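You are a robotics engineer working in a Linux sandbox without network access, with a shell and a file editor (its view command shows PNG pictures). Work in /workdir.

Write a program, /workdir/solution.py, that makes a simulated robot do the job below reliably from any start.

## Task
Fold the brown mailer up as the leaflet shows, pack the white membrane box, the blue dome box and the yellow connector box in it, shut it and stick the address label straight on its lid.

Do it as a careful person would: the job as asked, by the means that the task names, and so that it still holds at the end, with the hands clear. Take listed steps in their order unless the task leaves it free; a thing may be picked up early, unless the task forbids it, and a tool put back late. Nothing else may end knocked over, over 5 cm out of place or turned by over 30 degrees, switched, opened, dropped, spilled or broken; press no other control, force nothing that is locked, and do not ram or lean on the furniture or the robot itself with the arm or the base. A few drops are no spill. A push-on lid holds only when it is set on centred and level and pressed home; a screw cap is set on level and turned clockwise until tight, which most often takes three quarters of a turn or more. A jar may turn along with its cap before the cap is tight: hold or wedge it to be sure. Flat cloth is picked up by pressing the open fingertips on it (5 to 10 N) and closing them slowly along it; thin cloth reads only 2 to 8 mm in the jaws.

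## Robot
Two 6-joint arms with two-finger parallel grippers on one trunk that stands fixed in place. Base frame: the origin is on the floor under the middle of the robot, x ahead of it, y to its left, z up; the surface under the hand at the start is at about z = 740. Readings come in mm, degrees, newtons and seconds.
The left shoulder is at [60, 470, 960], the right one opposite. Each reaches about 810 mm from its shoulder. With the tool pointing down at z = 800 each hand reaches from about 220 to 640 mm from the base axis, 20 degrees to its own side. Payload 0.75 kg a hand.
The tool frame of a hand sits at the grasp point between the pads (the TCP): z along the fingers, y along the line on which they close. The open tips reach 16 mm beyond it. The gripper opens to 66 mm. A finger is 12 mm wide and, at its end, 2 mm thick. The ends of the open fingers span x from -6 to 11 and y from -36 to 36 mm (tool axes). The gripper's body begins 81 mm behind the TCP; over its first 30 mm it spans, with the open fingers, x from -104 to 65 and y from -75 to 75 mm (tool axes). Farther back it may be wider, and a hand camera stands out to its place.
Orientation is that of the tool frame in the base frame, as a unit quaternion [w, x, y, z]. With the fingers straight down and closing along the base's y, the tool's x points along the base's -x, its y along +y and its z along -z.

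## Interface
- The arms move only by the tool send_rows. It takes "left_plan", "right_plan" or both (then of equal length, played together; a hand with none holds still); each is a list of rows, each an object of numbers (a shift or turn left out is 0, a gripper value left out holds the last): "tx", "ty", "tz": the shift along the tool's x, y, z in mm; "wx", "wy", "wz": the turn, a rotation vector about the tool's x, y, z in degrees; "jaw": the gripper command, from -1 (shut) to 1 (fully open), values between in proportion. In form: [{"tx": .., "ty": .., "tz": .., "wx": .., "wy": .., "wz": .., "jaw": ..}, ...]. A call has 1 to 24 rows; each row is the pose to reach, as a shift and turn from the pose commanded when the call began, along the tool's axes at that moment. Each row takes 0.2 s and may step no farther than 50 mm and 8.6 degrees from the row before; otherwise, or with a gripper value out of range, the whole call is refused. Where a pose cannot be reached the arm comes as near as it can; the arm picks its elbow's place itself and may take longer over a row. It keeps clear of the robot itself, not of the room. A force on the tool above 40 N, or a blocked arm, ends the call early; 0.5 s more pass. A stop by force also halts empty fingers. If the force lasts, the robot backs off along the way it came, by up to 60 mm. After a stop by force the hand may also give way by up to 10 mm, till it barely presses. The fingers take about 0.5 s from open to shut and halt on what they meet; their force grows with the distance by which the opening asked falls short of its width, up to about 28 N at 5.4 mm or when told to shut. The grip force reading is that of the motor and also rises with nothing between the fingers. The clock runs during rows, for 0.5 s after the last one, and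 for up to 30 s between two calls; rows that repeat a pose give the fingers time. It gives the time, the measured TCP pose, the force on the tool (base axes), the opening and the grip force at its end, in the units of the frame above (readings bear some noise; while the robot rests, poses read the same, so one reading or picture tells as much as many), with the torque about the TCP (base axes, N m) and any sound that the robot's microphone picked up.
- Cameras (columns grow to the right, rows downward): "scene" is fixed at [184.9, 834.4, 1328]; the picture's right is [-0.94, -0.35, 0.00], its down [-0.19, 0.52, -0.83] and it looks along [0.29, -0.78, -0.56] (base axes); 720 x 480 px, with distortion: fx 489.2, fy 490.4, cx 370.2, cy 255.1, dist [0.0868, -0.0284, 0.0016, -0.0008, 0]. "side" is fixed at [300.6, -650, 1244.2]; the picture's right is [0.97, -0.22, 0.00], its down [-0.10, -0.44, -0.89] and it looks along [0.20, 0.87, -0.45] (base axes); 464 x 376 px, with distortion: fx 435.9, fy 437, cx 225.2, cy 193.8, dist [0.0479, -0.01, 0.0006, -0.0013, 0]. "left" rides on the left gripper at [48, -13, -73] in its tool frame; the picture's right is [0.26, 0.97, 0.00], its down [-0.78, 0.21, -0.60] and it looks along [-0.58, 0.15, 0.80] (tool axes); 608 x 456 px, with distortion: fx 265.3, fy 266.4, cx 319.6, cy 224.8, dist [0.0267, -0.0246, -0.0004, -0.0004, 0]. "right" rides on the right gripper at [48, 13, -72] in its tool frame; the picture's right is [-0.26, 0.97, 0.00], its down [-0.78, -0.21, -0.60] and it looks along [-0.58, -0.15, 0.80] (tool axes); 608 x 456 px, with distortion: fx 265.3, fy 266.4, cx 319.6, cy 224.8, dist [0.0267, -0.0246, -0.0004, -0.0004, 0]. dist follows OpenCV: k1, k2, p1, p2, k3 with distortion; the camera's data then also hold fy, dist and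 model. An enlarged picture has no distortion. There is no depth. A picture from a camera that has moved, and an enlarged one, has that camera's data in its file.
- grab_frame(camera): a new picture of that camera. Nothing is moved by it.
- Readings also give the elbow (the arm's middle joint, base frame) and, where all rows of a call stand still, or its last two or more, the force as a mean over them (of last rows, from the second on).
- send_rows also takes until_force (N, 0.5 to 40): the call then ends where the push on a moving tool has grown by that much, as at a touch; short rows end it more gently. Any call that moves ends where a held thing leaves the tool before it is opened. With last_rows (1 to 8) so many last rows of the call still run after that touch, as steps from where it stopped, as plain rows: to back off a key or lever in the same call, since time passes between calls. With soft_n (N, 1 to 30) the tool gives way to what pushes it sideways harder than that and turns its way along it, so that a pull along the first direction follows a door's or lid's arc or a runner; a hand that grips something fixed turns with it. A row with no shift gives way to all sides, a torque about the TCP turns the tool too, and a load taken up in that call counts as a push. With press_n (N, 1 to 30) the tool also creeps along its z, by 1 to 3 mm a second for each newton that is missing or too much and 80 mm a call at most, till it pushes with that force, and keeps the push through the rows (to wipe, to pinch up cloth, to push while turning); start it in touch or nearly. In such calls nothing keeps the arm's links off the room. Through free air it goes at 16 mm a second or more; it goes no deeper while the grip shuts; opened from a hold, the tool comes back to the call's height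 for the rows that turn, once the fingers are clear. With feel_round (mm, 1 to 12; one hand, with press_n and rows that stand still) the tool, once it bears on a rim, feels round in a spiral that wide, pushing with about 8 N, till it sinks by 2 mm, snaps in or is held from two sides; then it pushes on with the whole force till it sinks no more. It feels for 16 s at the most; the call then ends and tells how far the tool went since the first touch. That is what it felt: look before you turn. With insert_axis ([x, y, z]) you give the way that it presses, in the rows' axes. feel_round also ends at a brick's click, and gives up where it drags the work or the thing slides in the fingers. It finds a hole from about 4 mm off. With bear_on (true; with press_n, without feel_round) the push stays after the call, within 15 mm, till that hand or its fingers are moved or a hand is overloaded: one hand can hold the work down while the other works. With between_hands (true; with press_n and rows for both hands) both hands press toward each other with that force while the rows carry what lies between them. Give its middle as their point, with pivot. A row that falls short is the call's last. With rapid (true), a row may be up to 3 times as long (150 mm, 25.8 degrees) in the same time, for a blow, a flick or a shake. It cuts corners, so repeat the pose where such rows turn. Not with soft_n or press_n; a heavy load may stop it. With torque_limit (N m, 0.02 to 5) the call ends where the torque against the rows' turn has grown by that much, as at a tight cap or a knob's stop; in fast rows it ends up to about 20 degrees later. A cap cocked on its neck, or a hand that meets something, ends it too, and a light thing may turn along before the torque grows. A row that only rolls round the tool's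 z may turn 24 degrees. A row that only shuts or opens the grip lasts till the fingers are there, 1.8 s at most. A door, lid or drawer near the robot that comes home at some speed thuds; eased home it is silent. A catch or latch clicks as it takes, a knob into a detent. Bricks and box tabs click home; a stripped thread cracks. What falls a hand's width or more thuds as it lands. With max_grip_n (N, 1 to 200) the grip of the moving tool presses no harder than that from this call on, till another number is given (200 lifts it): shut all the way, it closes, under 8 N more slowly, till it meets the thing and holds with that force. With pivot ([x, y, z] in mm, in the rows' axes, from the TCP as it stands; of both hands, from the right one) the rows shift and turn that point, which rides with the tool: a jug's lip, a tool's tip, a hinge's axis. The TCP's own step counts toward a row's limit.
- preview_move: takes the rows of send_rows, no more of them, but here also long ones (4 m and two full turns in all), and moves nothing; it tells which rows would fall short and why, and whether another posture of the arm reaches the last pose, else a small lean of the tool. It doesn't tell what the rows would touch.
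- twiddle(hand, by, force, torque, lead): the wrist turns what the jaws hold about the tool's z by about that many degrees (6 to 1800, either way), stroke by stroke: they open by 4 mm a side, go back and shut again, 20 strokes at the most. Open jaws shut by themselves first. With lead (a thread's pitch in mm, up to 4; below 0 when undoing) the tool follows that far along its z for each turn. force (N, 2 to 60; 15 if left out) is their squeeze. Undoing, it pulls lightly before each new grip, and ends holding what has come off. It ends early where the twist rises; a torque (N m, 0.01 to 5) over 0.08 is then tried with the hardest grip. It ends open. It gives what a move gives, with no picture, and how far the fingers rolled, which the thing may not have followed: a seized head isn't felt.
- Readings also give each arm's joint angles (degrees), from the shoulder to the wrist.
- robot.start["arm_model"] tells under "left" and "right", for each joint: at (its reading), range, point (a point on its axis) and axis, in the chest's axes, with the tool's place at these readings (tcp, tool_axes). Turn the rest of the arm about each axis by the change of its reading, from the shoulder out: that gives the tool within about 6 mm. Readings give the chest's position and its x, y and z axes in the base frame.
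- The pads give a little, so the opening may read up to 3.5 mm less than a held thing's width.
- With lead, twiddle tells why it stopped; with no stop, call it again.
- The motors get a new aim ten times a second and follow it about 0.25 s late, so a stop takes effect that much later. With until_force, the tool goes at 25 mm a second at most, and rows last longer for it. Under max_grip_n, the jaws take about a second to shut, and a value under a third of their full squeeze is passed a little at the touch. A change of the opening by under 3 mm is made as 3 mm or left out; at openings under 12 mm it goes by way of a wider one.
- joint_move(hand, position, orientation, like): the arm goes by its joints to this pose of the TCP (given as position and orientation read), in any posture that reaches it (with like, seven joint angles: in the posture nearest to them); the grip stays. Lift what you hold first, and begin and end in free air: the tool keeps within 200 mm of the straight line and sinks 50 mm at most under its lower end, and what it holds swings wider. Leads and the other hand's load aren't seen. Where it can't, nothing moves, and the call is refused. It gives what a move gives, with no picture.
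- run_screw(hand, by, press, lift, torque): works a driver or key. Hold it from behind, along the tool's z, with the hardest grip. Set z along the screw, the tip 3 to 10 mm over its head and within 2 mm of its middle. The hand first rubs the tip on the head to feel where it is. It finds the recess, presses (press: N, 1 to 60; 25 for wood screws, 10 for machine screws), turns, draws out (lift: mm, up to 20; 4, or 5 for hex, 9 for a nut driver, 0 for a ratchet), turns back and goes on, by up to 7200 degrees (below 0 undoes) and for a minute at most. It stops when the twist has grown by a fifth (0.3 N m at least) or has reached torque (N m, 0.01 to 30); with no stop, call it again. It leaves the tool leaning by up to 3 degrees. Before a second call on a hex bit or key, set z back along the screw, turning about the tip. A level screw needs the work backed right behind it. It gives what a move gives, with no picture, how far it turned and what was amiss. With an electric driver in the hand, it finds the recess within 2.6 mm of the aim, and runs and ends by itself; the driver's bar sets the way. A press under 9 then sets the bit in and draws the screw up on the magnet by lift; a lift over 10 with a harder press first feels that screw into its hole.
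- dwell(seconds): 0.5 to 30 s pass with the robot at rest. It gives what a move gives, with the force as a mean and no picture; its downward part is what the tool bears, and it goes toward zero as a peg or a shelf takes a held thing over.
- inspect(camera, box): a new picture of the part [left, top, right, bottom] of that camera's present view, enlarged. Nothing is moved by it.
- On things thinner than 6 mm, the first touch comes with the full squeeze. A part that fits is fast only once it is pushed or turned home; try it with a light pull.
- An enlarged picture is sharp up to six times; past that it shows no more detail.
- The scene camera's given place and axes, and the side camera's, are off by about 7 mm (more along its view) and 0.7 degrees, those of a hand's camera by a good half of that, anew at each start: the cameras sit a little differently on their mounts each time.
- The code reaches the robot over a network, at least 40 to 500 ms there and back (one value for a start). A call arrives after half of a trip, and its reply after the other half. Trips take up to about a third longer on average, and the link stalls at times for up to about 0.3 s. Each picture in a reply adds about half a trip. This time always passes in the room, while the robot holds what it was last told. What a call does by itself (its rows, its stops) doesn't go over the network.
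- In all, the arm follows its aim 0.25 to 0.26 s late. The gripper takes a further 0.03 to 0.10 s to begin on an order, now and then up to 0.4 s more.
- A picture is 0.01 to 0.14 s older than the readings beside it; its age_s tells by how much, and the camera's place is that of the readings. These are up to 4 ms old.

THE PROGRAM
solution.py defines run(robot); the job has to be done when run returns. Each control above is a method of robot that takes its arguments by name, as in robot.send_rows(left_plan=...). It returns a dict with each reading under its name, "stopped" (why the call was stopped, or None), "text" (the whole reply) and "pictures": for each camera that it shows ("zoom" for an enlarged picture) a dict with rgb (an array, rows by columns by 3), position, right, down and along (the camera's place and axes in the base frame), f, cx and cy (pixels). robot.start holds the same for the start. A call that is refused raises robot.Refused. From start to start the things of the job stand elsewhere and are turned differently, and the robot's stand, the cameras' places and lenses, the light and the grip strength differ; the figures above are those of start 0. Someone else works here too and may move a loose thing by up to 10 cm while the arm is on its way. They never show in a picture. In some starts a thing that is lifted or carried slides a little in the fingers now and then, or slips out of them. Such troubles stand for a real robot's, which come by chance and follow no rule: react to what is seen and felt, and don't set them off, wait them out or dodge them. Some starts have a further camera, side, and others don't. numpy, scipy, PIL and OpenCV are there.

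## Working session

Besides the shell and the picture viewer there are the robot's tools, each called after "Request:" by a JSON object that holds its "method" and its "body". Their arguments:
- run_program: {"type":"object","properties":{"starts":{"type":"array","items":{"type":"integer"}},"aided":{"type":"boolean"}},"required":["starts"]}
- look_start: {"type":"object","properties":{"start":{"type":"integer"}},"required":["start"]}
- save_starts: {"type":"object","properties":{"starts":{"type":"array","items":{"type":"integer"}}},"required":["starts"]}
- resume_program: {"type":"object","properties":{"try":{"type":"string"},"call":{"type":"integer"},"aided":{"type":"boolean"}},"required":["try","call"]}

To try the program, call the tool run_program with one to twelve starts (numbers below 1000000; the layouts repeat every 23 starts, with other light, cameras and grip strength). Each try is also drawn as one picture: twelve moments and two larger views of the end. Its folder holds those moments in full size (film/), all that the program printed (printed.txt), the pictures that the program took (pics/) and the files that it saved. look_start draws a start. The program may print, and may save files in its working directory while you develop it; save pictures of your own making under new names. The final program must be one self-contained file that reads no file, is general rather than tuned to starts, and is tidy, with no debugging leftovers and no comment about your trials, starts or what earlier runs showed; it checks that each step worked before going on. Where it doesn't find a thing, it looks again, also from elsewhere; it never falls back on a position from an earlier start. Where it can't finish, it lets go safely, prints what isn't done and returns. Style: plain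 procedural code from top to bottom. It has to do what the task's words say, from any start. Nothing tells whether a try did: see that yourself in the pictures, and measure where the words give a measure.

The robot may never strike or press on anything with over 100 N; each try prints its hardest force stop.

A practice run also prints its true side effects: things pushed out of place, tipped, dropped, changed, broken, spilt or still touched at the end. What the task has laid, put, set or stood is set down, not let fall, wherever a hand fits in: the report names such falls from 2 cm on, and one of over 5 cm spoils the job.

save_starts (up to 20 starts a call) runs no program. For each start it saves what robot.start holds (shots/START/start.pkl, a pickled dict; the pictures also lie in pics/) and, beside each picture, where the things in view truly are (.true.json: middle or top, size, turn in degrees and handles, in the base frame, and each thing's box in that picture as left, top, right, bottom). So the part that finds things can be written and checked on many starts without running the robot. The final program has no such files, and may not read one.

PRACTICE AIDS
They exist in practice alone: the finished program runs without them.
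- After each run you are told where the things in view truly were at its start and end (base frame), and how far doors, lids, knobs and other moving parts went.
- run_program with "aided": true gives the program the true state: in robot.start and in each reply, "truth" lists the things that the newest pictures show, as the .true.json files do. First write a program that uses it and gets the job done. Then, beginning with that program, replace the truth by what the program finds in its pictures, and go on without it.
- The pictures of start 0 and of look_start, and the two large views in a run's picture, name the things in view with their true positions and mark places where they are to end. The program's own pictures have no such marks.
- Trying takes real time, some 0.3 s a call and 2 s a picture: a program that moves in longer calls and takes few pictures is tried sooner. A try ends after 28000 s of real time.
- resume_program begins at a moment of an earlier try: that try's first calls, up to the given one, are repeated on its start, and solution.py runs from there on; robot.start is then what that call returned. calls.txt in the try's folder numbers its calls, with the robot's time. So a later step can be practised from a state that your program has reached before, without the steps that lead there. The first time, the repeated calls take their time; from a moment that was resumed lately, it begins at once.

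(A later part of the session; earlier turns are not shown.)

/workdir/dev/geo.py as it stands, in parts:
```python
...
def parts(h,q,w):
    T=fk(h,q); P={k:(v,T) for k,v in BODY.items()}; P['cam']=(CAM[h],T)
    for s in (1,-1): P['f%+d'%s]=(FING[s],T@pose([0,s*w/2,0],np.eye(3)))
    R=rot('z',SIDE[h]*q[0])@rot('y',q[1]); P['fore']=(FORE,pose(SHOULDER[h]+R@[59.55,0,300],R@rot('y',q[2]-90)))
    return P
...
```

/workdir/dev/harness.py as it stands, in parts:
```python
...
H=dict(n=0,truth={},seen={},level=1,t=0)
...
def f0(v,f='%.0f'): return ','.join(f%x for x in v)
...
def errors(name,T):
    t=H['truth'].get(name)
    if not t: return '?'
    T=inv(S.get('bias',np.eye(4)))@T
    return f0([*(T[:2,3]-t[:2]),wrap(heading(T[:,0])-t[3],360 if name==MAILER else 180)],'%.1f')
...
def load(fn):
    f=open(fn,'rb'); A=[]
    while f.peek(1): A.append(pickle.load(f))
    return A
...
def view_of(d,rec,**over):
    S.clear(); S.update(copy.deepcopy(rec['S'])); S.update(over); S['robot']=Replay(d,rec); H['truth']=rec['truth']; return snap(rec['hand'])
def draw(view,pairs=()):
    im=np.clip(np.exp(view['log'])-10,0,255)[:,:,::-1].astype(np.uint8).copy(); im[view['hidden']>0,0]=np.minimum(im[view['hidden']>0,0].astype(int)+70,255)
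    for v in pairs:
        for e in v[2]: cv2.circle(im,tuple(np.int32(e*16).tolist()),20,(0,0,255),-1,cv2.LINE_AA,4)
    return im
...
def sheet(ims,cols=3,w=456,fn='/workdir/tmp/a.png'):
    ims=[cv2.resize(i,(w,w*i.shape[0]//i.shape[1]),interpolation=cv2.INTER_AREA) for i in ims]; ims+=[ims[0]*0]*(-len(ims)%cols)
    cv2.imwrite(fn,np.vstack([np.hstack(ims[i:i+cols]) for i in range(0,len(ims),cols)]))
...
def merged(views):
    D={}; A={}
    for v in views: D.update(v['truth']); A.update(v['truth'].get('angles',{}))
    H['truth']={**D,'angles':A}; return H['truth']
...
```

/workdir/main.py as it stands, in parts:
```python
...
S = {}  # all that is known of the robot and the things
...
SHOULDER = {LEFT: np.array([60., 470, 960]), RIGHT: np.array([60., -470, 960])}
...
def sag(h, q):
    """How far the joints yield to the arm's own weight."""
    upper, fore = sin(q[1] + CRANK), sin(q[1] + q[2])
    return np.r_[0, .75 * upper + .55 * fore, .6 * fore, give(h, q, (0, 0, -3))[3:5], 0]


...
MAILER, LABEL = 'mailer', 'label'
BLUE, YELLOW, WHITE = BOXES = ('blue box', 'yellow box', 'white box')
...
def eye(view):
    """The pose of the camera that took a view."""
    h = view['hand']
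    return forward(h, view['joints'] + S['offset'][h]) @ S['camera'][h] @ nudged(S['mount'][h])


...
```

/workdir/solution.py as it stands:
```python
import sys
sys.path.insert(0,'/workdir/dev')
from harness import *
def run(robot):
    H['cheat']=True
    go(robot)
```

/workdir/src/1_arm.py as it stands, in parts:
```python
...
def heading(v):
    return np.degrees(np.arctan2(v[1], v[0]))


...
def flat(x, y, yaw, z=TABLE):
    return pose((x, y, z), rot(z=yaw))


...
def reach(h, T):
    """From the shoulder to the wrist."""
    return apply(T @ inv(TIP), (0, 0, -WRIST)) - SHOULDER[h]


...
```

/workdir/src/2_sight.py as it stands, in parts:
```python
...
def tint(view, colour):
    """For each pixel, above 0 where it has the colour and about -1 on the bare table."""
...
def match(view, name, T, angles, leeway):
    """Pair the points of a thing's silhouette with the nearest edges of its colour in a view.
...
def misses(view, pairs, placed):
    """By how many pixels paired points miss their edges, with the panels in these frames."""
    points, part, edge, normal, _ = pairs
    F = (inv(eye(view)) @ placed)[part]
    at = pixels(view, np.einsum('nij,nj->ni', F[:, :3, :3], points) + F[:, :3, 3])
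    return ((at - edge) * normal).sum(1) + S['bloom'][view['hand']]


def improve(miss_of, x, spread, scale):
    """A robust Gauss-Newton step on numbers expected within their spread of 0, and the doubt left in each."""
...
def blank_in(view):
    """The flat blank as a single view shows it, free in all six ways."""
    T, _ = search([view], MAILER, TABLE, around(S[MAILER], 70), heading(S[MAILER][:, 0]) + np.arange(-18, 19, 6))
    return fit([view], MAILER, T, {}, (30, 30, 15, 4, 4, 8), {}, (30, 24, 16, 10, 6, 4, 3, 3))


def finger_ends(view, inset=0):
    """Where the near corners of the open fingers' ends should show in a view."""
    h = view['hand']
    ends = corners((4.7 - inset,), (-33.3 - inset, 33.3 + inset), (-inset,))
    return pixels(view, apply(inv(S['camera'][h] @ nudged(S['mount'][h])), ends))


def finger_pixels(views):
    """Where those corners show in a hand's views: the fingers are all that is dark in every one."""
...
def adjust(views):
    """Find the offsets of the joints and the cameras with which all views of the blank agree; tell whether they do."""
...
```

```bash
cd /workdir; ls runs/103_start0/film | tr '\n' ' '; grep -Ev "take_stock|approach|park|centre|prise" runs/103_start0/out.txt | cut -c1-150 | tail -62
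```

```text
00_0s.png 01_23s.png 02_57s.png 03_81s.png 04_126s.png 05_160s.png 06_229s.png 07_284s.png 08_393s.png 09_486s.png 10_634s.png 11_693s.png == find the things #0 0s cpu 0
== make room #44 40s cpu 5
== lay the blank ready #62 65s cpu 5
#110 lay_ready:995 LOOK 0.96/253 was -0.7,7.1,-1.3 is 0.3,1.1,-0.2 li=49+1
== raise its edges #110 123s cpu 7
== fold the back wall up #160 193s cpu 9
#206 back_wall:1022 LOOK 0.97/225 was 1.1,-1.2,0.1 is 0.2,-0.1,-0.1
#221 back_wall:1034 LOOK 0.93/135 was 0.2,-1.1,-0.9 is 3.0,2.0,0.6
#236 back_wall:1053 LOOK 0.91/225 was -6.0,-1.0,-0.4 is -0.0,-2.1,0.2 back=~96 tuck=4+1
== fold the front wall up #236 294s cpu 12
#239 seize:944 LOOK 0.90/123 was -0.0,-2.1,0.2 is 0.4,-1.0,0.2 front=33-3
#248 front_wall:1076 LOOK 0.96/44 was 2.1,-2.2,0.1 is 1.8,-0.5,-0.2 front=81-2
== fold the right ears in #248 309s cpu 13
#256 fold_ears:1134 LOOK 0.95/104 was 1.8,-0.5,-0.2 is 1.0,0.4,0.3 li=47+4 rbe=~90
#265 fold_ears:1134 LOOK 0.94/85 was -2.0,-3.6,-0.7 is 0.2,-0.7,-0.5 li=47+8 rfe=~90
== crease the right side #265 334s cpu 14
== change hands #280 359s cpu 14
#283 change_hands:1082 LOOK 0.94/47 was 0.2,1.3,-0.5 is -0.4,-0.1,0.1 li=47+8 ri=20-7
#294 change_hands:1091 LOOK 0.97/127 was -0.7,-1.2,-0.9 is 0.1,-0.6,-0.3 ri=20-6 rt=35+6
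== fold the left ears in #294 376s cpu 14
#302 fold_ears:1134 LOOK 0.91/81 was 0.1,-0.6,-0.3 is -0.1,-1.4,-0.3 lbe=~90 rt=35+8
#311 fold_ears:1134 LOOK 0.93/52 was -3.1,-0.4,1.7 is -0.6,-0.1,-0.2 lfe=~90 rt=35+8
== crease the left side #311 401s cpu 15
== lock the left side #326 427s cpu 15
#333 lock_side:1198 LOOK 0.97/72 was -0.6,-0.1,-0.2 is -1.2,0.3,-0.5 rt=35+8
#342 left_side:1245>lock_side:1205 l-90,-9,24 e0,-1,-2 w10/1 stopped: stopped in row 5 (left hand): the held thing left the tool; the commanded pose i
#346 left_side:1245>lock_side:1208 l-90,-8,19 e-0,-0,3 w8/26 stopped: stopped in row 4 (left hand): the force on the tool passed its limit at 40 N (th
#352 lock_side:1213 LOOK 0.94/50 was 0.8,0.3,-1.5 is 2.5,-0.6,-1.2 li=89+1 lo=89+1 lt=90-0 rt=35+8
== lock the right side #352 457s cpu 16
#361 clamp:1222 LOOK 0.98/184 was 2.5,-0.6,-0.2 is 1.7,-1.1,0.3 ri=20-5
#370 lock_side:1198 LOOK 0.99/121 was 1.2,-1.2,-0.9 is 1.0,-1.4,-0.8 lt=90+5 ri=20-5 rt=35+7
#379 right_side:1253>lock_side:1205 r90,-7,24 e-0,1,-2 w9/5 stopped: stopped in row 5 (right hand): the held thing left the tool; the commanded pose i
#382 right_side:1253>lock_side:1207 r90,-9,21 e-0,-1,-1 w8/28 F-1,-3,27 heard: click
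#383 right_side:1253>lock_side:1208 r90,-10,17 e0,-2,1 w8/28 stopped: stopped in row 4 (right hand): the force on the tool passed its limit at 40 N (t
#389 lock_side:1213 LOOK 0.96/68 was 3.0,-0.4,1.2 is -1.7,-0.8,-0.2 lt=91+5 ri=97-7 ro=90+0 rt=82+8
== fold the wings #389 499s cpu 17
#393 fold_wing:1275 LOOK 0.95/166 was -1.7,-0.8,-0.2 is 1.0,-0.6,-0.5 lt=91+6 rw=1-1
#412 fold_wing:1275 LOOK 0.96/158 was 1.0,-0.6,-1.5 is 1.5,-0.2,-1.2 lt=92+5 rw=92-1
#421 clamp:1222 LOOK 0.95/230 was 1.5,-1.2,-0.2 is -0.1,-0.4,0.5 lid=-1-5 rbe=89+6 rfe=89-5 ri=97-7 rt=82+10
#430 fold_wing:1275 LOOK 0.88/150 was 1.2,-0.2,0.1 is 0.6,-0.7,0.9 lw=0-3 rbe=90+6 rfe=90-4 ri=98-8 ro=90+5 rt=82+10
#449 fold_wing:1275 LOOK 0.93/156 was 0.6,0.3,0.9 is 0.9,0.3,0.1 lw=92-37 rbe=89+6 rfe=89-5 ri=98-8 ro=90+6 rt=82+10 rw=92+4
== fold the tuck flap #449 568s cpu 19
#455 fold_tuck:1317 LOOK 1.00/209 was 1.2,-0.2,0.1 is 0.1,-0.4,0.1 lid=-1-2 rbe=90+5 rfe=90-5 ri=99-9 tuck=4+1
#466 fold_tuck:1317 LOOK 0.99/193 was 2.1,-2.4,-0.9 is 0.1,-0.7,0.0 lid=-35-0 rbe=90+6 rfe=90-5 ri=98-8 tuck=~61
== pack the blue box #470 594s cpu 20
#479 pack:1345 LOOK 0.99/120 was 0.1,-0.7,0.0 is -0.3,0.7,-0.6 lo=89+5 lt=91+8 rfe=89-7
#484 pack:1352 blue box ok 0.82 0.97/77 365,136,-179 -0.3,-1.0,-0.4
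== pack the yellow box #485 612s cpu 20
#494 pack:1345 LOOK 0.98/120 was -0.3,0.7,-0.6 is -0.3,0.8,-0.8 lo=89+7 lt=91+8 rfe=89-7
#499 pack:1352 yellow box ok 0.79 0.97/67 368,87,0 0.3,-0.6,-0.6
== pack the white box #500 632s cpu 21
#509 pack:1345 LOOK 0.78/144 was -0.3,0.8,-0.8 is -0.4,1.3,-0.5 lt=91+8 rfe=89-6
#514 pack:1352 white box ok 0.68 0.91/113 368,115,-90 1.1,-0.6,-0.3
== shut the lid #515 649s cpu 21
#519 clamp:1222 LOOK 0.99/320 was -3.4,1.3,0.5 is -0.6,-0.4,-0.6 rbe=89+6 ri=98-8
#524 shut:1383 LOOK 0.99/243 was -0.6,-0.4,0.4 is 0.1,-0.2,0.6 rbe=89+6 rfe=89-5 ri=100-10
#538 shut:1395 l-32,-20,75 e1,2,12 w18/5 stopped: stopped in row 1 (left hand): the held thing left the tool; the commanded pose is now the measured o
#539 shut:1395 l-33,-25,60 e-0,-2,-4 w19/5 r189,-41,151 e-1,-1,1 w36/0 stopped: stopped in row 3 (left hand): the held thing left the tool; the comman
#553 shut:1402 LOOK 0.99/403 was -2.9,1.8,-1.4 is -0.2,0.3,-0.0 lbe=89-5 lt=91+8 lid=~83 rfe=89-6 ri=99-9 rt=80+6
FAIL Trouble('the lid springs open') shut:1404
end #553 693s cpu 22
```

View /workdir/runs/103_start0/film.png

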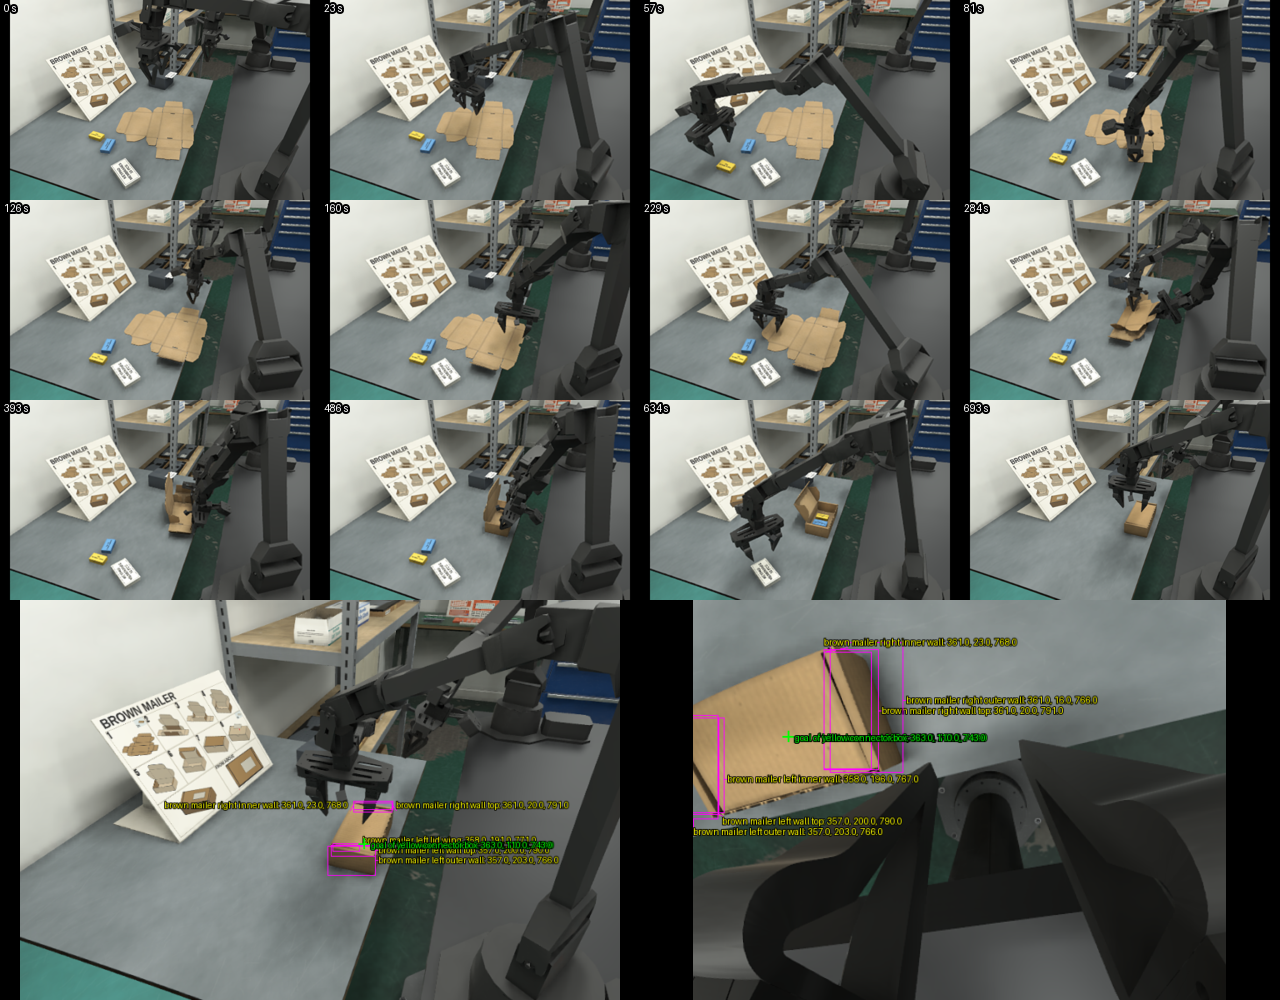

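```bash
cd /workdir; sed -n '/^#525/,$p' runs/103_start0/full.txt | cut -c1-130 | grep -v LOOK; grep -h "lid=" runs/098_start12/out.txt | tail -5 | cut -c1-200; python3 - <<'P'
import cv2,numpy as np
d='runs/103_start0/'
a=cv2.imread(d+'v552.png'); b=cv2.imread(d+'v553.png'); c=cv2.imread(d+'film/11_693s.png'); print(c.shape)
cv2.imwrite('tmp/a.png',np.hstack([a,b]))
P
```

```text
#525 658 shut:1385 l-37,131,165 e-1,-0,2 w36/0 
#526 660 shut:1387 l-36,109,151 e0,-4,-3 w39/0 356,112,741,-90,0 lid=-32
#527 661 shut:1387 l-36,102,141 e1,0,2 w42/0  lid=-29 tuck=78
#528 663 shut:1387 l-35,94,125 e0,2,6 w39/0 F-3,2,6  lid=-31 tuck=117
#529 664 shut:1387 l-35,89,116 e-0,3,6 w24/1 F-4,3,6  lid=-38 tuck=138
#530 665 shut:1390 l-37,69,119 e-4,1,-7 w16/4 356,112,742,-90,0 lid=-23 tuck=152
#531 667 shut:1390 l-37,45,125 e-4,4,-1 w18/4 356,112,741,-90,0 lid=-7 tuck=142
#532 668 unclamp:1230>stay:725 r90,-29,35 e-0,-0,-1 w8/28 355,112,742,-91,0
#533 668 unclamp:1231>stay:725 r88,-28,38 e-2,1,2 w36/0 355,112,741,-91,0 rt=80
#534 670 unclamp:1232>rise:729 r89,-28,113 e-1,1,-3 w36/0  back=92
#535 671 shut:1392 r190,-40,150 e-0,0,0 w36/0 354,112,741,-91,0
#536 672 shut:1395 l-36,10,114 e-3,4,4 w18/4  lid=22
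#537 674 shut:1395 l-32,-16,83 e1,-0,0 w18/5 356,108,741,-90,0 lid=57 tuck=145
#538 675 shut:1395 l-32,-20,75 e1,2,12 w18/5 357,108,741,-90,0 lid=64 stopped: stopped in row 1 (left hand): the held thing left t
#538 shut:1395 l-32,-20,75 e1,2,12 w18/5 stopped: stopped in row 1 (left hand): the held thing left the tool; the commanded pose i
#539 677 shut:1395 l-33,-25,60 e-0,-2,-4 w19/5 r189,-41,151 e-1,-1,1 w36/0 357,110,741,-90,0 lid=77 tuck=140 stopped: stopped in r
#539 shut:1395 l-33,-25,60 e-0,-2,-4 w19/5 r189,-41,151 e-1,-1,1 w36/0 stopped: stopped in row 3 (left hand): the held thing left 
#540 678 shut:1395 l-33,-24,63 e0,-1,-0 w19/4 r189,-40,150 e-1,-0,0 w36/0 359,110,741,-90,0 lid=74
#541 680 shut:1397 l-29,-27,62 e0,1,-2 w29/4 361,108,741,-89,0 tuck=104
#542 681 shut:1397 l-30,-30,63 e-0,2,-2 w37/1 361,108,742,-89,0 lid=76 tuck=100
#543 682 shut:1397 l-30,-32,61 e0,2,-0 w37/0 361,108,741,-89,0 lid=81 tuck=98
#544 683 shut:1397 l-30,-33,55 e-0,2,-0 w37/1  lid=85 tuck=94
#545 684 shut:1397 l-31,-34,50 e-1,1,-0 w37/1 360,109,741,-89,0 lid=90 tuck=90
#546 685 shut:1398>stay:725 l-32,-34,48 e-2,1,-2 w37/0 F2,-0,14  lid=91 tuck=88
#547 689 shut:1399 
#548 690 shut:1400>lift_off:740 l-30,-35,59 e-0,0,1 w36/0 359,110,741,-89,0
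#549 691 lift_off:741>rise:729 l-29,-35,121 e1,0,0 w36/0 
#550 692 shut:1401>anchor:175 l-29,-34,121 e1,1,0 w36/0 
#551 693 shut:1401 l-149,1,170 e1,1,-0 w66/0 
FAIL Trouble('the lid springs open') shut:1404
end #553 693s cpu 22
(400, 640, 3)
```

View /workdir/tmp/a.png

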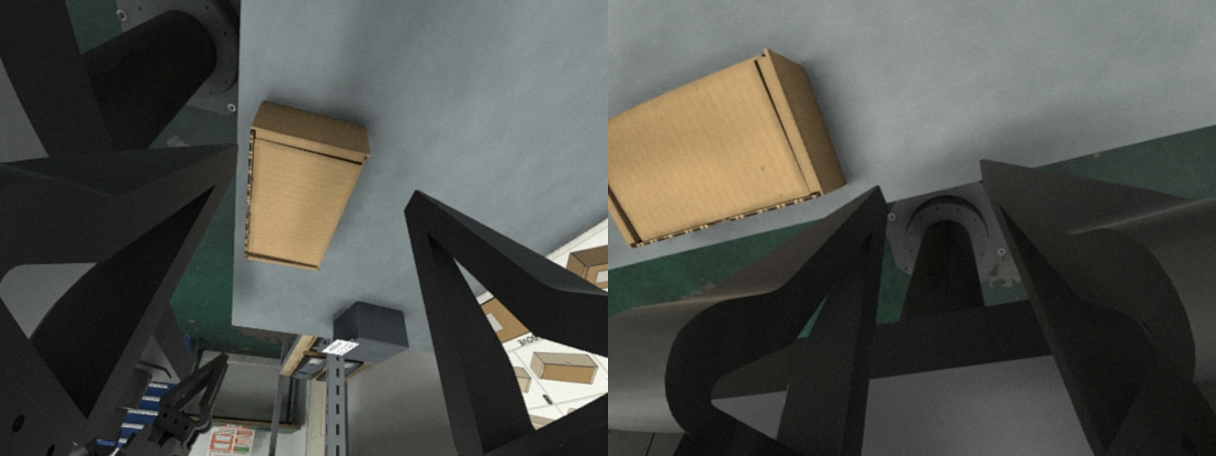

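```bash
cd /workdir; cat > /tmp/c.py <<'P'
import sys; sys.path.insert(0,'/workdir/dev')
from harness import *
import harness
d='runs/103_start3'; R=load(d+'/views.pkl')[:20]
V=[view_of(d,r) for r in R]
print(S['grey'], S[MAILER][:2,3], heading(S[MAILER][:,0]))
ims=[]
for v in V:
    f=blank_in(v); print(v['hand'],'%.2f'%f['share'],f['hits'],end=' | '); ims.append(draw(v,f['pairs']))
print(adjust(V)); print(S['offset'],S['mount'],S['bloom'])
sheet([ims[i] for i in (4,5,6,7,8,10,13,14,15)],3,400)
P
python3 /tmp/c.py
```

```text
{'left': array([4.7, 4.8, 4.8], dtype=float32), 'right': array([4.7, 4.8, 4.8], dtype=float32)} [340.0  36.0] -96.0
left 0.98 55 | right 0.41 13 | left 0.98 130 | right 0.99 88 | left 0.99 93 | right 0.10 8 | left 0.99 180 | left 0.99 124 | left 0.93 137 | left 0.98 126 | left 0.98 129 | left 0.99 144 | left 0.99 137 | right 0.99 162 | right 0.99 149 | right 0.97 131 | right 0.99 125 | right 0.99 135 | right 0.99 111 | right 0.99 138 | False
{'left': array([-1.3,  0.2, -0.4,  1.0,  2.8, -0.6]), 'right': array([ 0.7,  0.3, -0.3, -1.3,  0.2,  1.6])} {'left': array([-1.2,  1.4,  0.5, -0.1, -0.0, -0.2]), 'right': array([ 1.4, -2.8,  5.3, -0.5,  0.1, -0.0])} {'left': array([0.6]), 'right': array([0.8])}
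```

View /workdir/tmp/a.png

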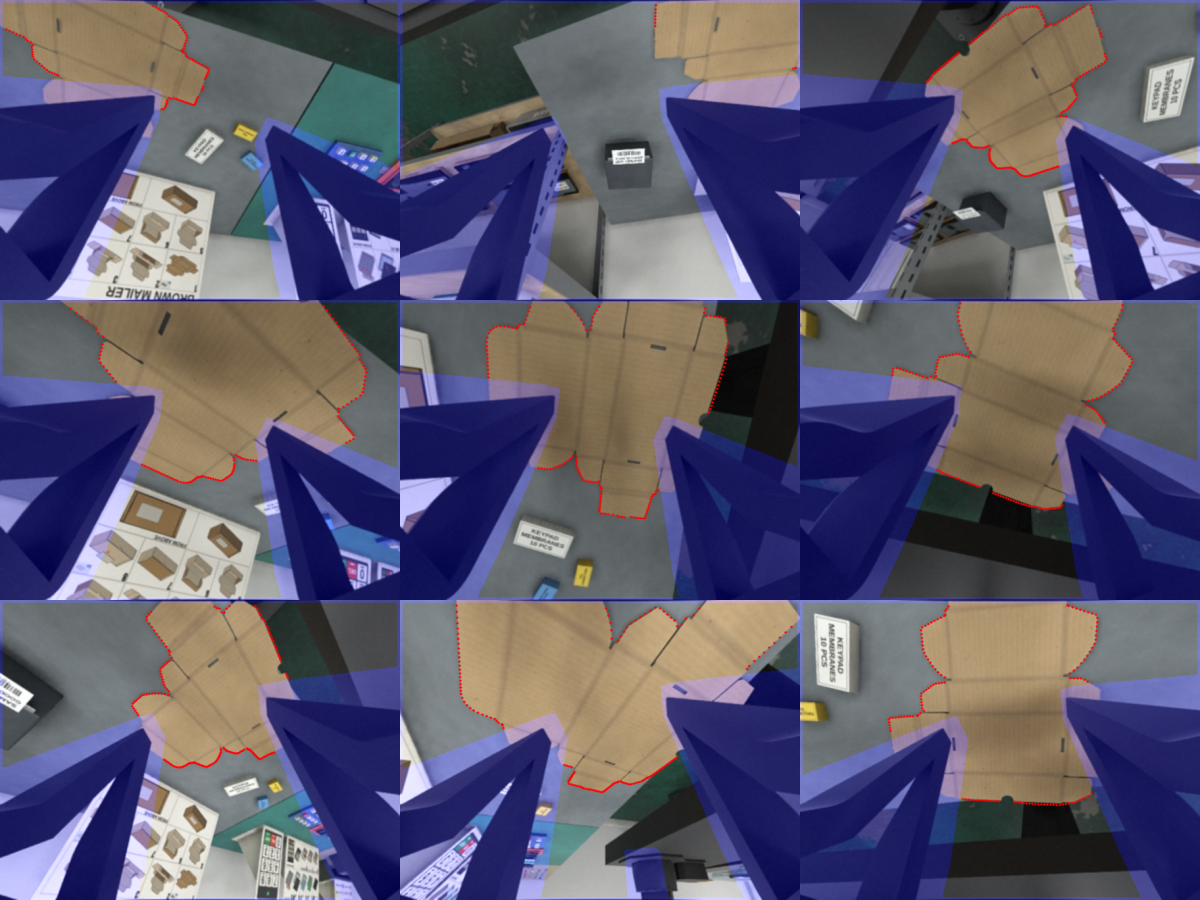

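```bash
cd /workdir; cat > dev/calres.py <<'P'
import sys; sys.path.insert(0,'/workdir/dev')
from harness import *
import glob
_imp=main.improve
def imp(f,x,s,sc):
    r=_imp(f,x,s,sc)
    if len(x)>20: H['last']=(f,r[0])
    return r
main.improve=imp
for d in sys.argv[1:]:
    R=load(d+'/views.pkl')[:20]; V=[view_of(d,r) for r in R]
    ok=adjust(V); f,x=H['last']; m=f(x); c=dict(zip(f.__code__.co_freevars,[k.cell_contents for k in f.__closure__]))
    n=np.cumsum([len(p[0]) for v,p in c['seen']]); parts=np.split(m,n); merged(V)
    print(d[-8:],ok,'%.2f'%np.mean(abs(m)<1.5),' '.join(v['hand'][0]+'%.1f'%np.sqrt(np.mean(np.minimum(p**2,16))) for (v,_),p in zip(c['seen'],parts)),'F',parts[-1][::40],errors(MAILER,S[MAILER]))
P
python3 dev/calres.py runs/103_*
```

```text
3_start0 True 0.98 l0.6 l0.4 r0.8 l0.5 l0.4 l0.6 l0.6 l0.6 l0.5 l0.6 l0.7 r0.7 r0.8 r0.6 r0.4 r0.6 r0.8 r0.6 F [-0.2 -0.1  0.9  0.0 -0.1  0.0  0.1 -0.0] 7.7,-0.3,-0.4
3_start1 True 0.99 l0.4 r0.9 l0.6 r0.3 r0.4 l0.4 l0.5 l0.7 l0.7 l0.6 l0.7 l0.5 r0.3 r0.5 r0.5 r0.6 r0.6 r0.6 r0.4 F [-0.6 -0.4  0.6 -0.2 -0.2 -0.1  0.3 -0.3] 1.2,-0.3,-0.3
_start12 True 0.97 l1.0 l0.4 r0.4 l0.3 r0.5 l1.1 l0.9 l0.8 l0.9 l0.7 l0.5 l0.8 r0.5 r0.4 r0.6 r0.7 r0.4 r0.6 r0.3 F [-0.2 -0.4  0.8 -0.2 -0.0 -0.2  0.3 -0.2] 2.6,0.9,0.4
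3_start2 True 0.94 r0.9 l1.2 r0.3 l1.3 r0.4 l0.6 l1.6 l1.0 l0.9 l1.0 l0.5 l0.9 r0.3 r0.5 r0.6 r0.8 r0.5 r0.7 r0.4 F [-0.5 -0.4  0.9 -0.1 -0.2 -0.2  0.2 -0.4] -0.1,1.3,0.1
3_start3 False 0.85 l0.7 l0.6 r0.3 l0.5 l0.9 l2.2 l1.5 l0.9 l0.8 l1.1 l1.4 r1.3 r1.6 r1.3 r1.3 r1.3 r1.6 r1.0 F [ 0.3  0.1 -0.6 -0.2 -0.1 -0.3 -0.1 -0.3] -1.9,2.3,0.7
3_start4 True 0.99 l0.5 l0.3 r0.5 l0.4 r0.4 l0.4 l0.6 l0.6 l0.5 l0.5 l0.6 l0.5 r0.4 r0.9 r0.6 r0.6 r0.8 r0.8 F [-0.3 -0.2  0.1 -0.2 -0.1 -0.2  0.3 -0.2] -4.3,-2.1,-0.5
3_start6 True 0.99 l0.3 r0.5 l0.4 r0.5 l0.5 l0.6 l0.5 l0.4 l0.5 l0.4 l0.4 r0.3 r0.5 r0.7 r0.5 r0.5 r0.5 r0.5 F [-0.0 -0.0 -0.2 -0.0 -0.4 -0.1  0.2 -0.2] 1.6,-2.0,-0.6
3_start7 True 0.99 r0.5 l0.7 r0.3 r0.4 l0.4 l0.4 l0.5 l0.4 l0.5 l0.5 l0.3 r0.4 r0.7 r0.7 r0.8 r0.5 r0.7 r0.5 F [-0.3 -0.2  0.2 -0.1 -0.3 -0.2  0.2 -0.3] -2.5,-0.2,-0.0
```

```bash
cd /workdir; cat > /tmp/c.py <<'P'
import sys; sys.path.insert(0,'/workdir/dev')
from harness import *
for d in ['runs/103_start3','runs/103_start2','runs/103_start12','runs/103_start0']:
    R=load(d+'/views.pkl')[:20]; V=[view_of(d,r) for r in R]
    for v,r in zip(V,R): v['way']=r['S']['way'][v['hand']]; v['q0']=v['joints']; v['f0']=np.array(v['focus']); v['c0']=np.array(v['centre'])
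    fingers=[(own[0],finger_pixels(own)) for h in HANDS for own in [[v for v in V if v['hand']==h]]]
    seen=[(v,f['pairs'][0]) for v,f in zip(V,map(blank_in,V)) if f['share']>.7 and f['hits']>40]; start=S[MAILER]; merged(V)
    SH={h:SHOULDER[h].copy() for h in HANDS}
    for what,sp in (('none',[]),('wide',[]),('focus',[.02,5,5]),('backlash',[.3]*6),('grav',[.5]*6),('shoulder',[5,5,5]),('gain',[.01]*6)):
        k=len(sp)
        def miss_of(x):
            for i,h in enumerate(HANDS):
                S['offset'][h],S['mount'][h],S['bloom'][h]=np.split(x[13*i:13*i+13],(6,12)); e=x[29+k*i:29+k*i+k]
                SHOULDER[h][:]=SH[h]+(e if what=='shoulder' else 0)
                for v in V:
                    if v['hand']!=h: continue
                    v['joints']=v['q0']+(e*v['way'] if what=='backlash' else e*sag(h,v['q0']) if what=='grav' else e*v['q0'] if what=='gain' else 0)
                    v['focus'],v['centre']=(v['f0']*(1+e[0]),v['c0']+e[1:]) if what=='focus' else (v['f0'],v['c0'])
            S[MAILER]=start@flat(*x[26:29],0); placed=np.array([S[MAILER]]*17)
            return np.concatenate([misses(v,p,placed) for v,p in seen]+[np.repeat(finger_ends(v)-e,40) for v,e in fingers])
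        spread=np.r_[[1,.6,.6,2,2,3,3,3,5,.4,.4,.4,1]*2,40,40,8,sp*2]*(5 if what=='wide' else 1); x=np.zeros(len(spread))
        for sc in (30,10,3,2,2): x,_=improve(miss_of,x,spread,sc)
        m=miss_of(x); print(d[-7:],what,'%.2f'%np.sqrt(np.mean(np.minimum(m**2,16))),errors(MAILER,S[MAILER]),f0(x[29:],'%.2f'))
    for h in HANDS: SHOULDER[h][:]=SH[h]
P
python3 /tmp/c.py
```

```text
_start3 none 1.16 -1.9,2.3,0.7 
_start3 wide 1.16 -1.8,2.3,0.7 
_start3 focus 1.12 -1.8,2.8,0.7 -0.00,1.47,-2.19,0.01,-0.51,2.99
_start3 backlash 0.76 -2.6,3.2,0.6 0.01,-0.00,-0.14,-0.10,-0.19,-0.05,-0.01,-0.10,-0.17,-0.12,-0.06,-0.46
_start3 grav 1.00 -4.8,1.8,0.5 0.00,0.11,1.05,1.34,1.05,0.00,0.00,-0.20,1.42,1.62,-0.45,0.00
_start3 shoulder 1.16 -2.3,1.1,0.3 2.30,1.06,-0.37,-2.07,-1.26,-0.07
_start3 gain 0.97 -6.4,1.5,0.2 -0.00,-0.00,-0.01,-0.01,-0.01,-0.00,0.01,-0.01,-0.01,-0.01,0.00,-0.00
_start2 none 0.75 -0.1,1.3,0.1 
_start2 wide 0.76 0.0,1.2,0.1 
_start2 focus 0.65 0.9,0.0,0.0 0.01,-3.00,4.18,0.00,-0.03,-0.45
_start2 backlash 0.73 -1.8,2.1,0.2 0.05,0.03,0.00,-0.02,0.00,-0.10,-0.02,-0.02,-0.06,-0.05,-0.04,0.04
_start2 grav 0.69 -0.6,0.7,0.1 0.00,-0.39,0.07,0.53,-1.39,0.00,0.00,0.05,0.35,0.46,0.24,0.00
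_start2 shoulder 0.72 1.0,1.5,0.1 0.12,-2.17,-1.19,-0.06,2.12,0.74
_start2 gain 0.66 -0.6,1.1,0.2 -0.00,-0.01,-0.00,-0.00,0.01,-0.00,-0.00,-0.00,-0.00,-0.00,-0.00,0.00
start12 none 0.63 2.6,0.9,0.4 
start12 wide 0.63 2.6,0.9,0.4 
start12 focus 0.59 2.8,0.7,0.4 0.01,-0.50,0.69,-0.00,0.55,-0.04
start12 backlash 0.55 1.4,1.2,0.4 0.02,-0.00,-0.05,-0.04,-0.02,-0.05,-0.01,-0.05,-0.07,-0.08,-0.01,-0.01
start12 grav 0.55 1.4,0.8,0.5 0.00,-0.27,1.19,0.59,-0.07,0.00,0.00,-0.09,0.30,0.63,-0.10,0.00
start12 shoulder 0.60 3.4,-0.3,0.3 1.28,-1.35,-2.10,-1.44,1.25,-0.38
start12 gain 0.54 1.3,0.5,0.5 -0.00,-0.01,-0.00,-0.00,0.00,-0.00,-0.00,-0.00,-0.00,-0.01,0.00,0.00
_start0 none 0.58 7.7,-0.3,-0.4 
_start0 wide 0.58 7.9,-0.1,-0.4 
_start0 focus 0.57 7.8,-0.4,-0.4 0.01,-0.43,0.44,0.00,-0.26,-0.03
_start0 backlash 0.57 6.8,-0.4,-0.4 0.00,0.01,0.00,-0.03,-0.00,0.00,0.02,0.00,-0.01,0.01,0.03,-0.02
_start0 grav 0.57 7.6,-0.6,-0.4 0.00,-0.10,0.22,-0.17,-0.29,0.00,0.00,0.14,0.33,-0.03,-0.56,0.00
_start0 shoulder 0.54 8.8,-1.7,-0.5 0.58,-2.48,-0.99,-0.94,2.67,0.22
_start0 gain 0.55 7.8,-0.8,-0.5 -0.00,-0.01,-0.00,0.00,0.00,-0.00,-0.01,-0.00,-0.00,-0.00,0.00,-0.00
```

```bash
cd /workdir; grep -h "white box" runs/103_*/out.txt | awk '{print $6,$7,$9}' | tr '\n' '|' | cut -c1-1500; cat > /tmp/c.py <<'P'
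import sys; sys.path.insert(0,'/workdir/dev')
from harness import *
d='runs/103_start4'; R={r['n']:r for r in load(d+'/views.pkl')}; ims=[]
for n in (80,84):
    n=min(k for k in R if k>=n and R[k]['hand']=='left'); v=view_of(d,R[n]); T=flat(629,261,50)
    p=match(v,WHITE,T,{},6); ims+=[draw(v,[p]),cv2.cvtColor(np.uint8((tint(v,'white')+1.2)*94),cv2.COLOR_GRAY2BGR)]
sheet(ims,2,560)
P
python3 /tmp/c.py
```

```text
0.80 0.51/498 7.6,-0.4,-0.1|#500 632s 21|0.81 0.99/121 1.4,0.6,-0.1|0.68 0.91/113 1.1,-0.6,-0.3|0.83 0.57/549 2.7,-0.4,-0.2|0.83 0.99/121 1.4,-1.0,-0.5|0.74 0.99/105 2.4,-0.9,0.2|0.83 0.57/237 1.5,1.4,0.1|0.76 0.99/113 3.5,1.3,-0.2|0.82 0.99/114 0.2,1.0,0.2|0.82 0.58/257 0.8,-2.3,-0.5|0.80 0.99/117 1.4,0.1,-0.3|0.86 0.99/114 -0.9,-0.7,0.1|0.84 0.56/599 1.1,1.0,-0.7|0.37 0.47/42 -4.4,-4.0,-0.1|0.87 0.46/134 -0.8,-7.6,-0.5|0.35 0.49/42 -4.5,-4.3,-0.1|0.87 0.53/164 -1.7,-6.0,1.7|0.25 0.00/0 75.0,89.0,42.0|0.87 0.50/154 -2.3,-5.7,1.8|0.31 0.39/34 -4.4,-4.1,-0.1|0.88 0.49/152 -3.1,-5.3,1.2|not stay its|0.78 0.70/204 3.3,-2.3,0.0|0.79 0.99/124 3.1,-2.0,-0.1|0.73 0.99/114 4.1,-3.2,-0.7|0.62 0.75/651 -1.2,-2.9,-0.6|0.68 0.85/81 1.2,-6.0,-0.2|0.81 0.99/124 -0.1,-3.5,0.0|0.81 0.99/124 4.2,-3.2,-0.5|
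```

View /workdir/tmp/a.png

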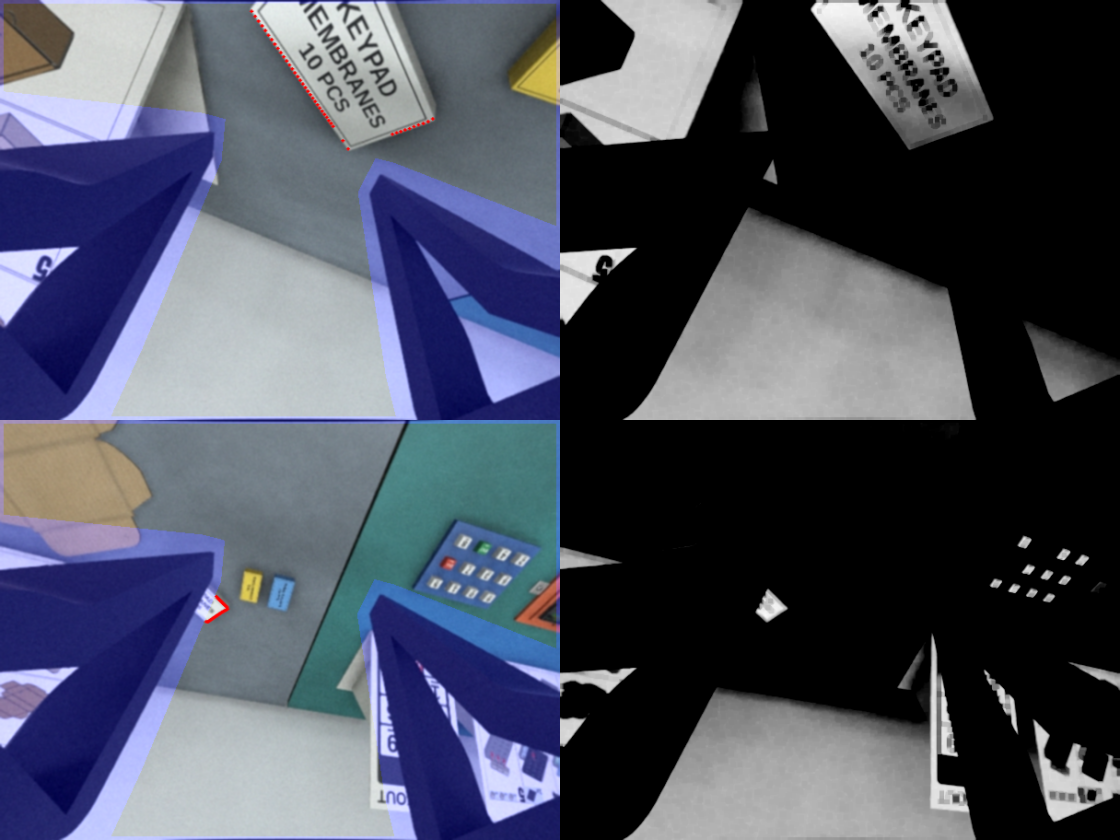

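```bash
cd /workdir; grep -E "front=" runs/103_start2/full.txt | cut -c1-140 | tail -32; sed -n '/^#319/,$p' runs/103_start2/full.txt | cut -c1-120 | head -4;  for s in 0 1 2 6 7; do echo $s $(grep -h "prise.*LOOK" runs/103_start$s/out.txt | awk '{for(i=9;i<=NF;i++)printf "%s ",$i; printf "|"}' | sed 's/front/f/g;s/tuck/t/g'); done
```

```text
#167 prise:919 LOOK 0.87/245 was 0.1,-0.6,0.3 is 2.1,1.5,0.4 front=0+2
#178 prise:919 LOOK 0.82/242 was 0.1,1.5,0.4 is 2.0,0.8,0.2 front=0+2
#183 228 raise_edges:1002>prise:932 l-31,-53,18 e-1,-1,-6 w42/0 F-6,1,18 348,215,741,-92,0 front=8
#189 prise:919 LOOK 0.86/248 was 0.0,0.8,0.2 is 1.3,0.3,0.1 front=8+1
#194 245 raise_edges:1002>prise:932 l-28,-61,22 e2,-9,-2 w44/12 359,214,741,-93,0 front=48 stopped: stopped in row 7 (left hand): the force 
#196 247 raise_edges:1002>prise:934 l-32,-54,19 e-2,-2,-3 w48/0 367,216,742,-93,0 front=24
#202 prise:919 LOOK 0.85/236 was -14.7,-0.7,1.1 is -1.5,-0.9,0.5 front=24+10 li=43+4
#302 seize:944 LOOK 0.98/137 was -0.2,-2.0,0.0 is 0.4,0.0,0.1 front=24+3
#306 390 front_wall:1072>seize:950 l-49,-60,7 e6,-14,2 w49/3 431,98,741,-89,0 back=94 front=30 ri=41 stopped: stopped in row 14 (left hand):
#307 392 front_wall:1072>seize:950 l-49,-59,6 e6,-13,2 w45/9 F-10,3,24 r203,20,131 e1,0,1 w0/25 434,98,742,-89,0 front=27
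#308 393 front_wall:1072>seize:951 l-46,-48,23 e9,1,16 w14/32 F-6,3,24 448,97,741,-88,0 back=92 front=52
#309 394 seize:955>stay:725 l-57,-50,5 e-2,-2,-2 w64/0 451,98,741,-90,0 front=24
#312 seize:944 LOOK 0.92/109 was -25.6,4.0,1.1 is 0.2,-0.3,-0.5 front=24+2
#317 403 front_wall:1072>seize:950 l-51,-57,6 e4,-11,2 w53/10 F-11,4,28 458,93,741,-90,0 front=30
#318 404 front_wall:1072>seize:951 l-46,-34,30 e9,14,22 w4/32 F4,-1,18 471,91,741,-90,0 back=90 front=78 li=43
#319 405 front_wall:1074 l-46,-28,28 e9,20,20 w3/33 F8,-4,16 392,120,742,-92,0 front=71
#320 406 front_wall:1075 l-46,-30,27 e9,19,21 w4/33 F4,1,31  front=69
#322 front_wall:1076 LOOK 0.95/78 was -26.3,10.7,1.7 is 0.8,2.1,0.2 front=69+3 lbe=-32-4
#323 409 fold_ears:1132>fold_ear:1117 r126,81,8 e16,6,-4 w0/26 391,120,741,-91,0 front=74 stopped: stopped in row 8 (left hand): the force o
#319 405 front_wall:1074 l-46,-28,28 e9,20,20 w3/33 F8,-4,16 392,120,742,-92,0 front=71
#320 406 front_wall:1075 l-46,-30,27 e9,19,21 w4/33 F4,1,31  front=69
#322 front_wall:1076 LOOK 0.95/78 was -26.3,10.7,1.7 is 0.8,2.1,0.2 front=69+3 lbe=-32-4
== fold the right ears in #322 406s cpu 17
0 li=-0+1 |li=26+1 |li=49+0 |ri=0+1 |ri=24+1 |ri=48+2 |f=0+4 |f=23+3 |f=34+2 li=48+5 |t=0-0 |t=19-4 |t=30-5 |t=50-3 |
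1 li=0-0 |li=24+2 |li=45+5 |ri=0+6 |ri=1+6 |ri=2+5 |ri=24+3 |ri=38+2 |f=0+1 li=45+7 |f=22+4 li=45+10 |f=34+3 li=44+13 |li=44+5 t=0-1 |t=19-4 |t=31-5 |t=48-4 |
2 li=-0-1 |li=25+4 |li=26+4 |li=44+4 |ri=0+3 |ri=25+2 |ri=43+2 |f=0+2 |f=0+2 |f=8+1 |f=24+10 li=43+4 |t=0+5 |t=1+0 |t=22-6 |t=31-16 |t=32-17 |t=50-9 |
6 f=1+0 |f=0+0 |f=1-1 |f=1-1 |f=18+1 |f=30+2 |li=-0+2 |li=24+3 |li=38+2 |ri=-0+6 |ri=1+6 |ri=5+5 |ri=25+2 |ri=42+3 |li=42+4 t=-0-1 |t=19-4 |t=31-6 |t=50-3 |
7 li=0+1 |li=22+11 |li=37+8 |ri=0+4 |ri=24+0 |ri=37+2 |f=0+5 li=41+5 |f=0+3 li=40+4 |f=21+12 li=40+7 |f=30+10 li=40+9 |li=40+8 t=0-2 |li=40+4 t=15+0 |t=29-21 |li=40+5 t=29-13 |t=37-15 |
```

```bash
cd /workdir; grep "prise.*LOOK" runs/103_start7/out.txt | awk '{print $1,$9,$10}' | tr '\n' ' '; cat > dev/show.py <<'P'
"show.py dir n n ...: the two views that end at call n, with the true model drawn in"
import sys; sys.path.insert(0,'/workdir/dev')
from harness import *
d=sys.argv[1]; R={r['n']:r for r in load(d+'/views.pkl')}; ims=[]
for n in map(int,sys.argv[2:]):
    V=[view_of(d,R[k]) for k in (n-1,n)]; D=merged(V); t=D[MAILER]; T=S.get('bias',np.eye(4))@flat(t[0],t[1],t[3]); A={**S['angles'],**D['angles']}
    ims+=[draw(v,[match(v,MAILER,T,A,5)]) for v in V]
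sheet(ims,4 if len(ims)>4 else 2,330 if len(ims)>4 else 456)
P
python3 dev/show.py runs/103_start7 $(grep -E "prise.*LOOK.*(li=22|front=21|tuck=29-21|ri=24)" runs/103_start7/out.txt | cut -d' ' -f1 | tr -d '#')
```

```text
#114 li=0+1  #125 li=22+11  #136 li=37+8  #149 ri=0+4  #160 ri=24+0  #171 ri=37+2  #174 front=0+5 li=41+5 #185 front=0+3 li=40+4 #196 front=21+12 li=40+7 #207 front=30+10 li=40+9 #210 li=40+8 tuck=0-2 #221 li=40+4 tuck=15+0 #232 tuck=29-21  #242 li=40+5 tuck=29-13 #253 tuck=37-15  
```

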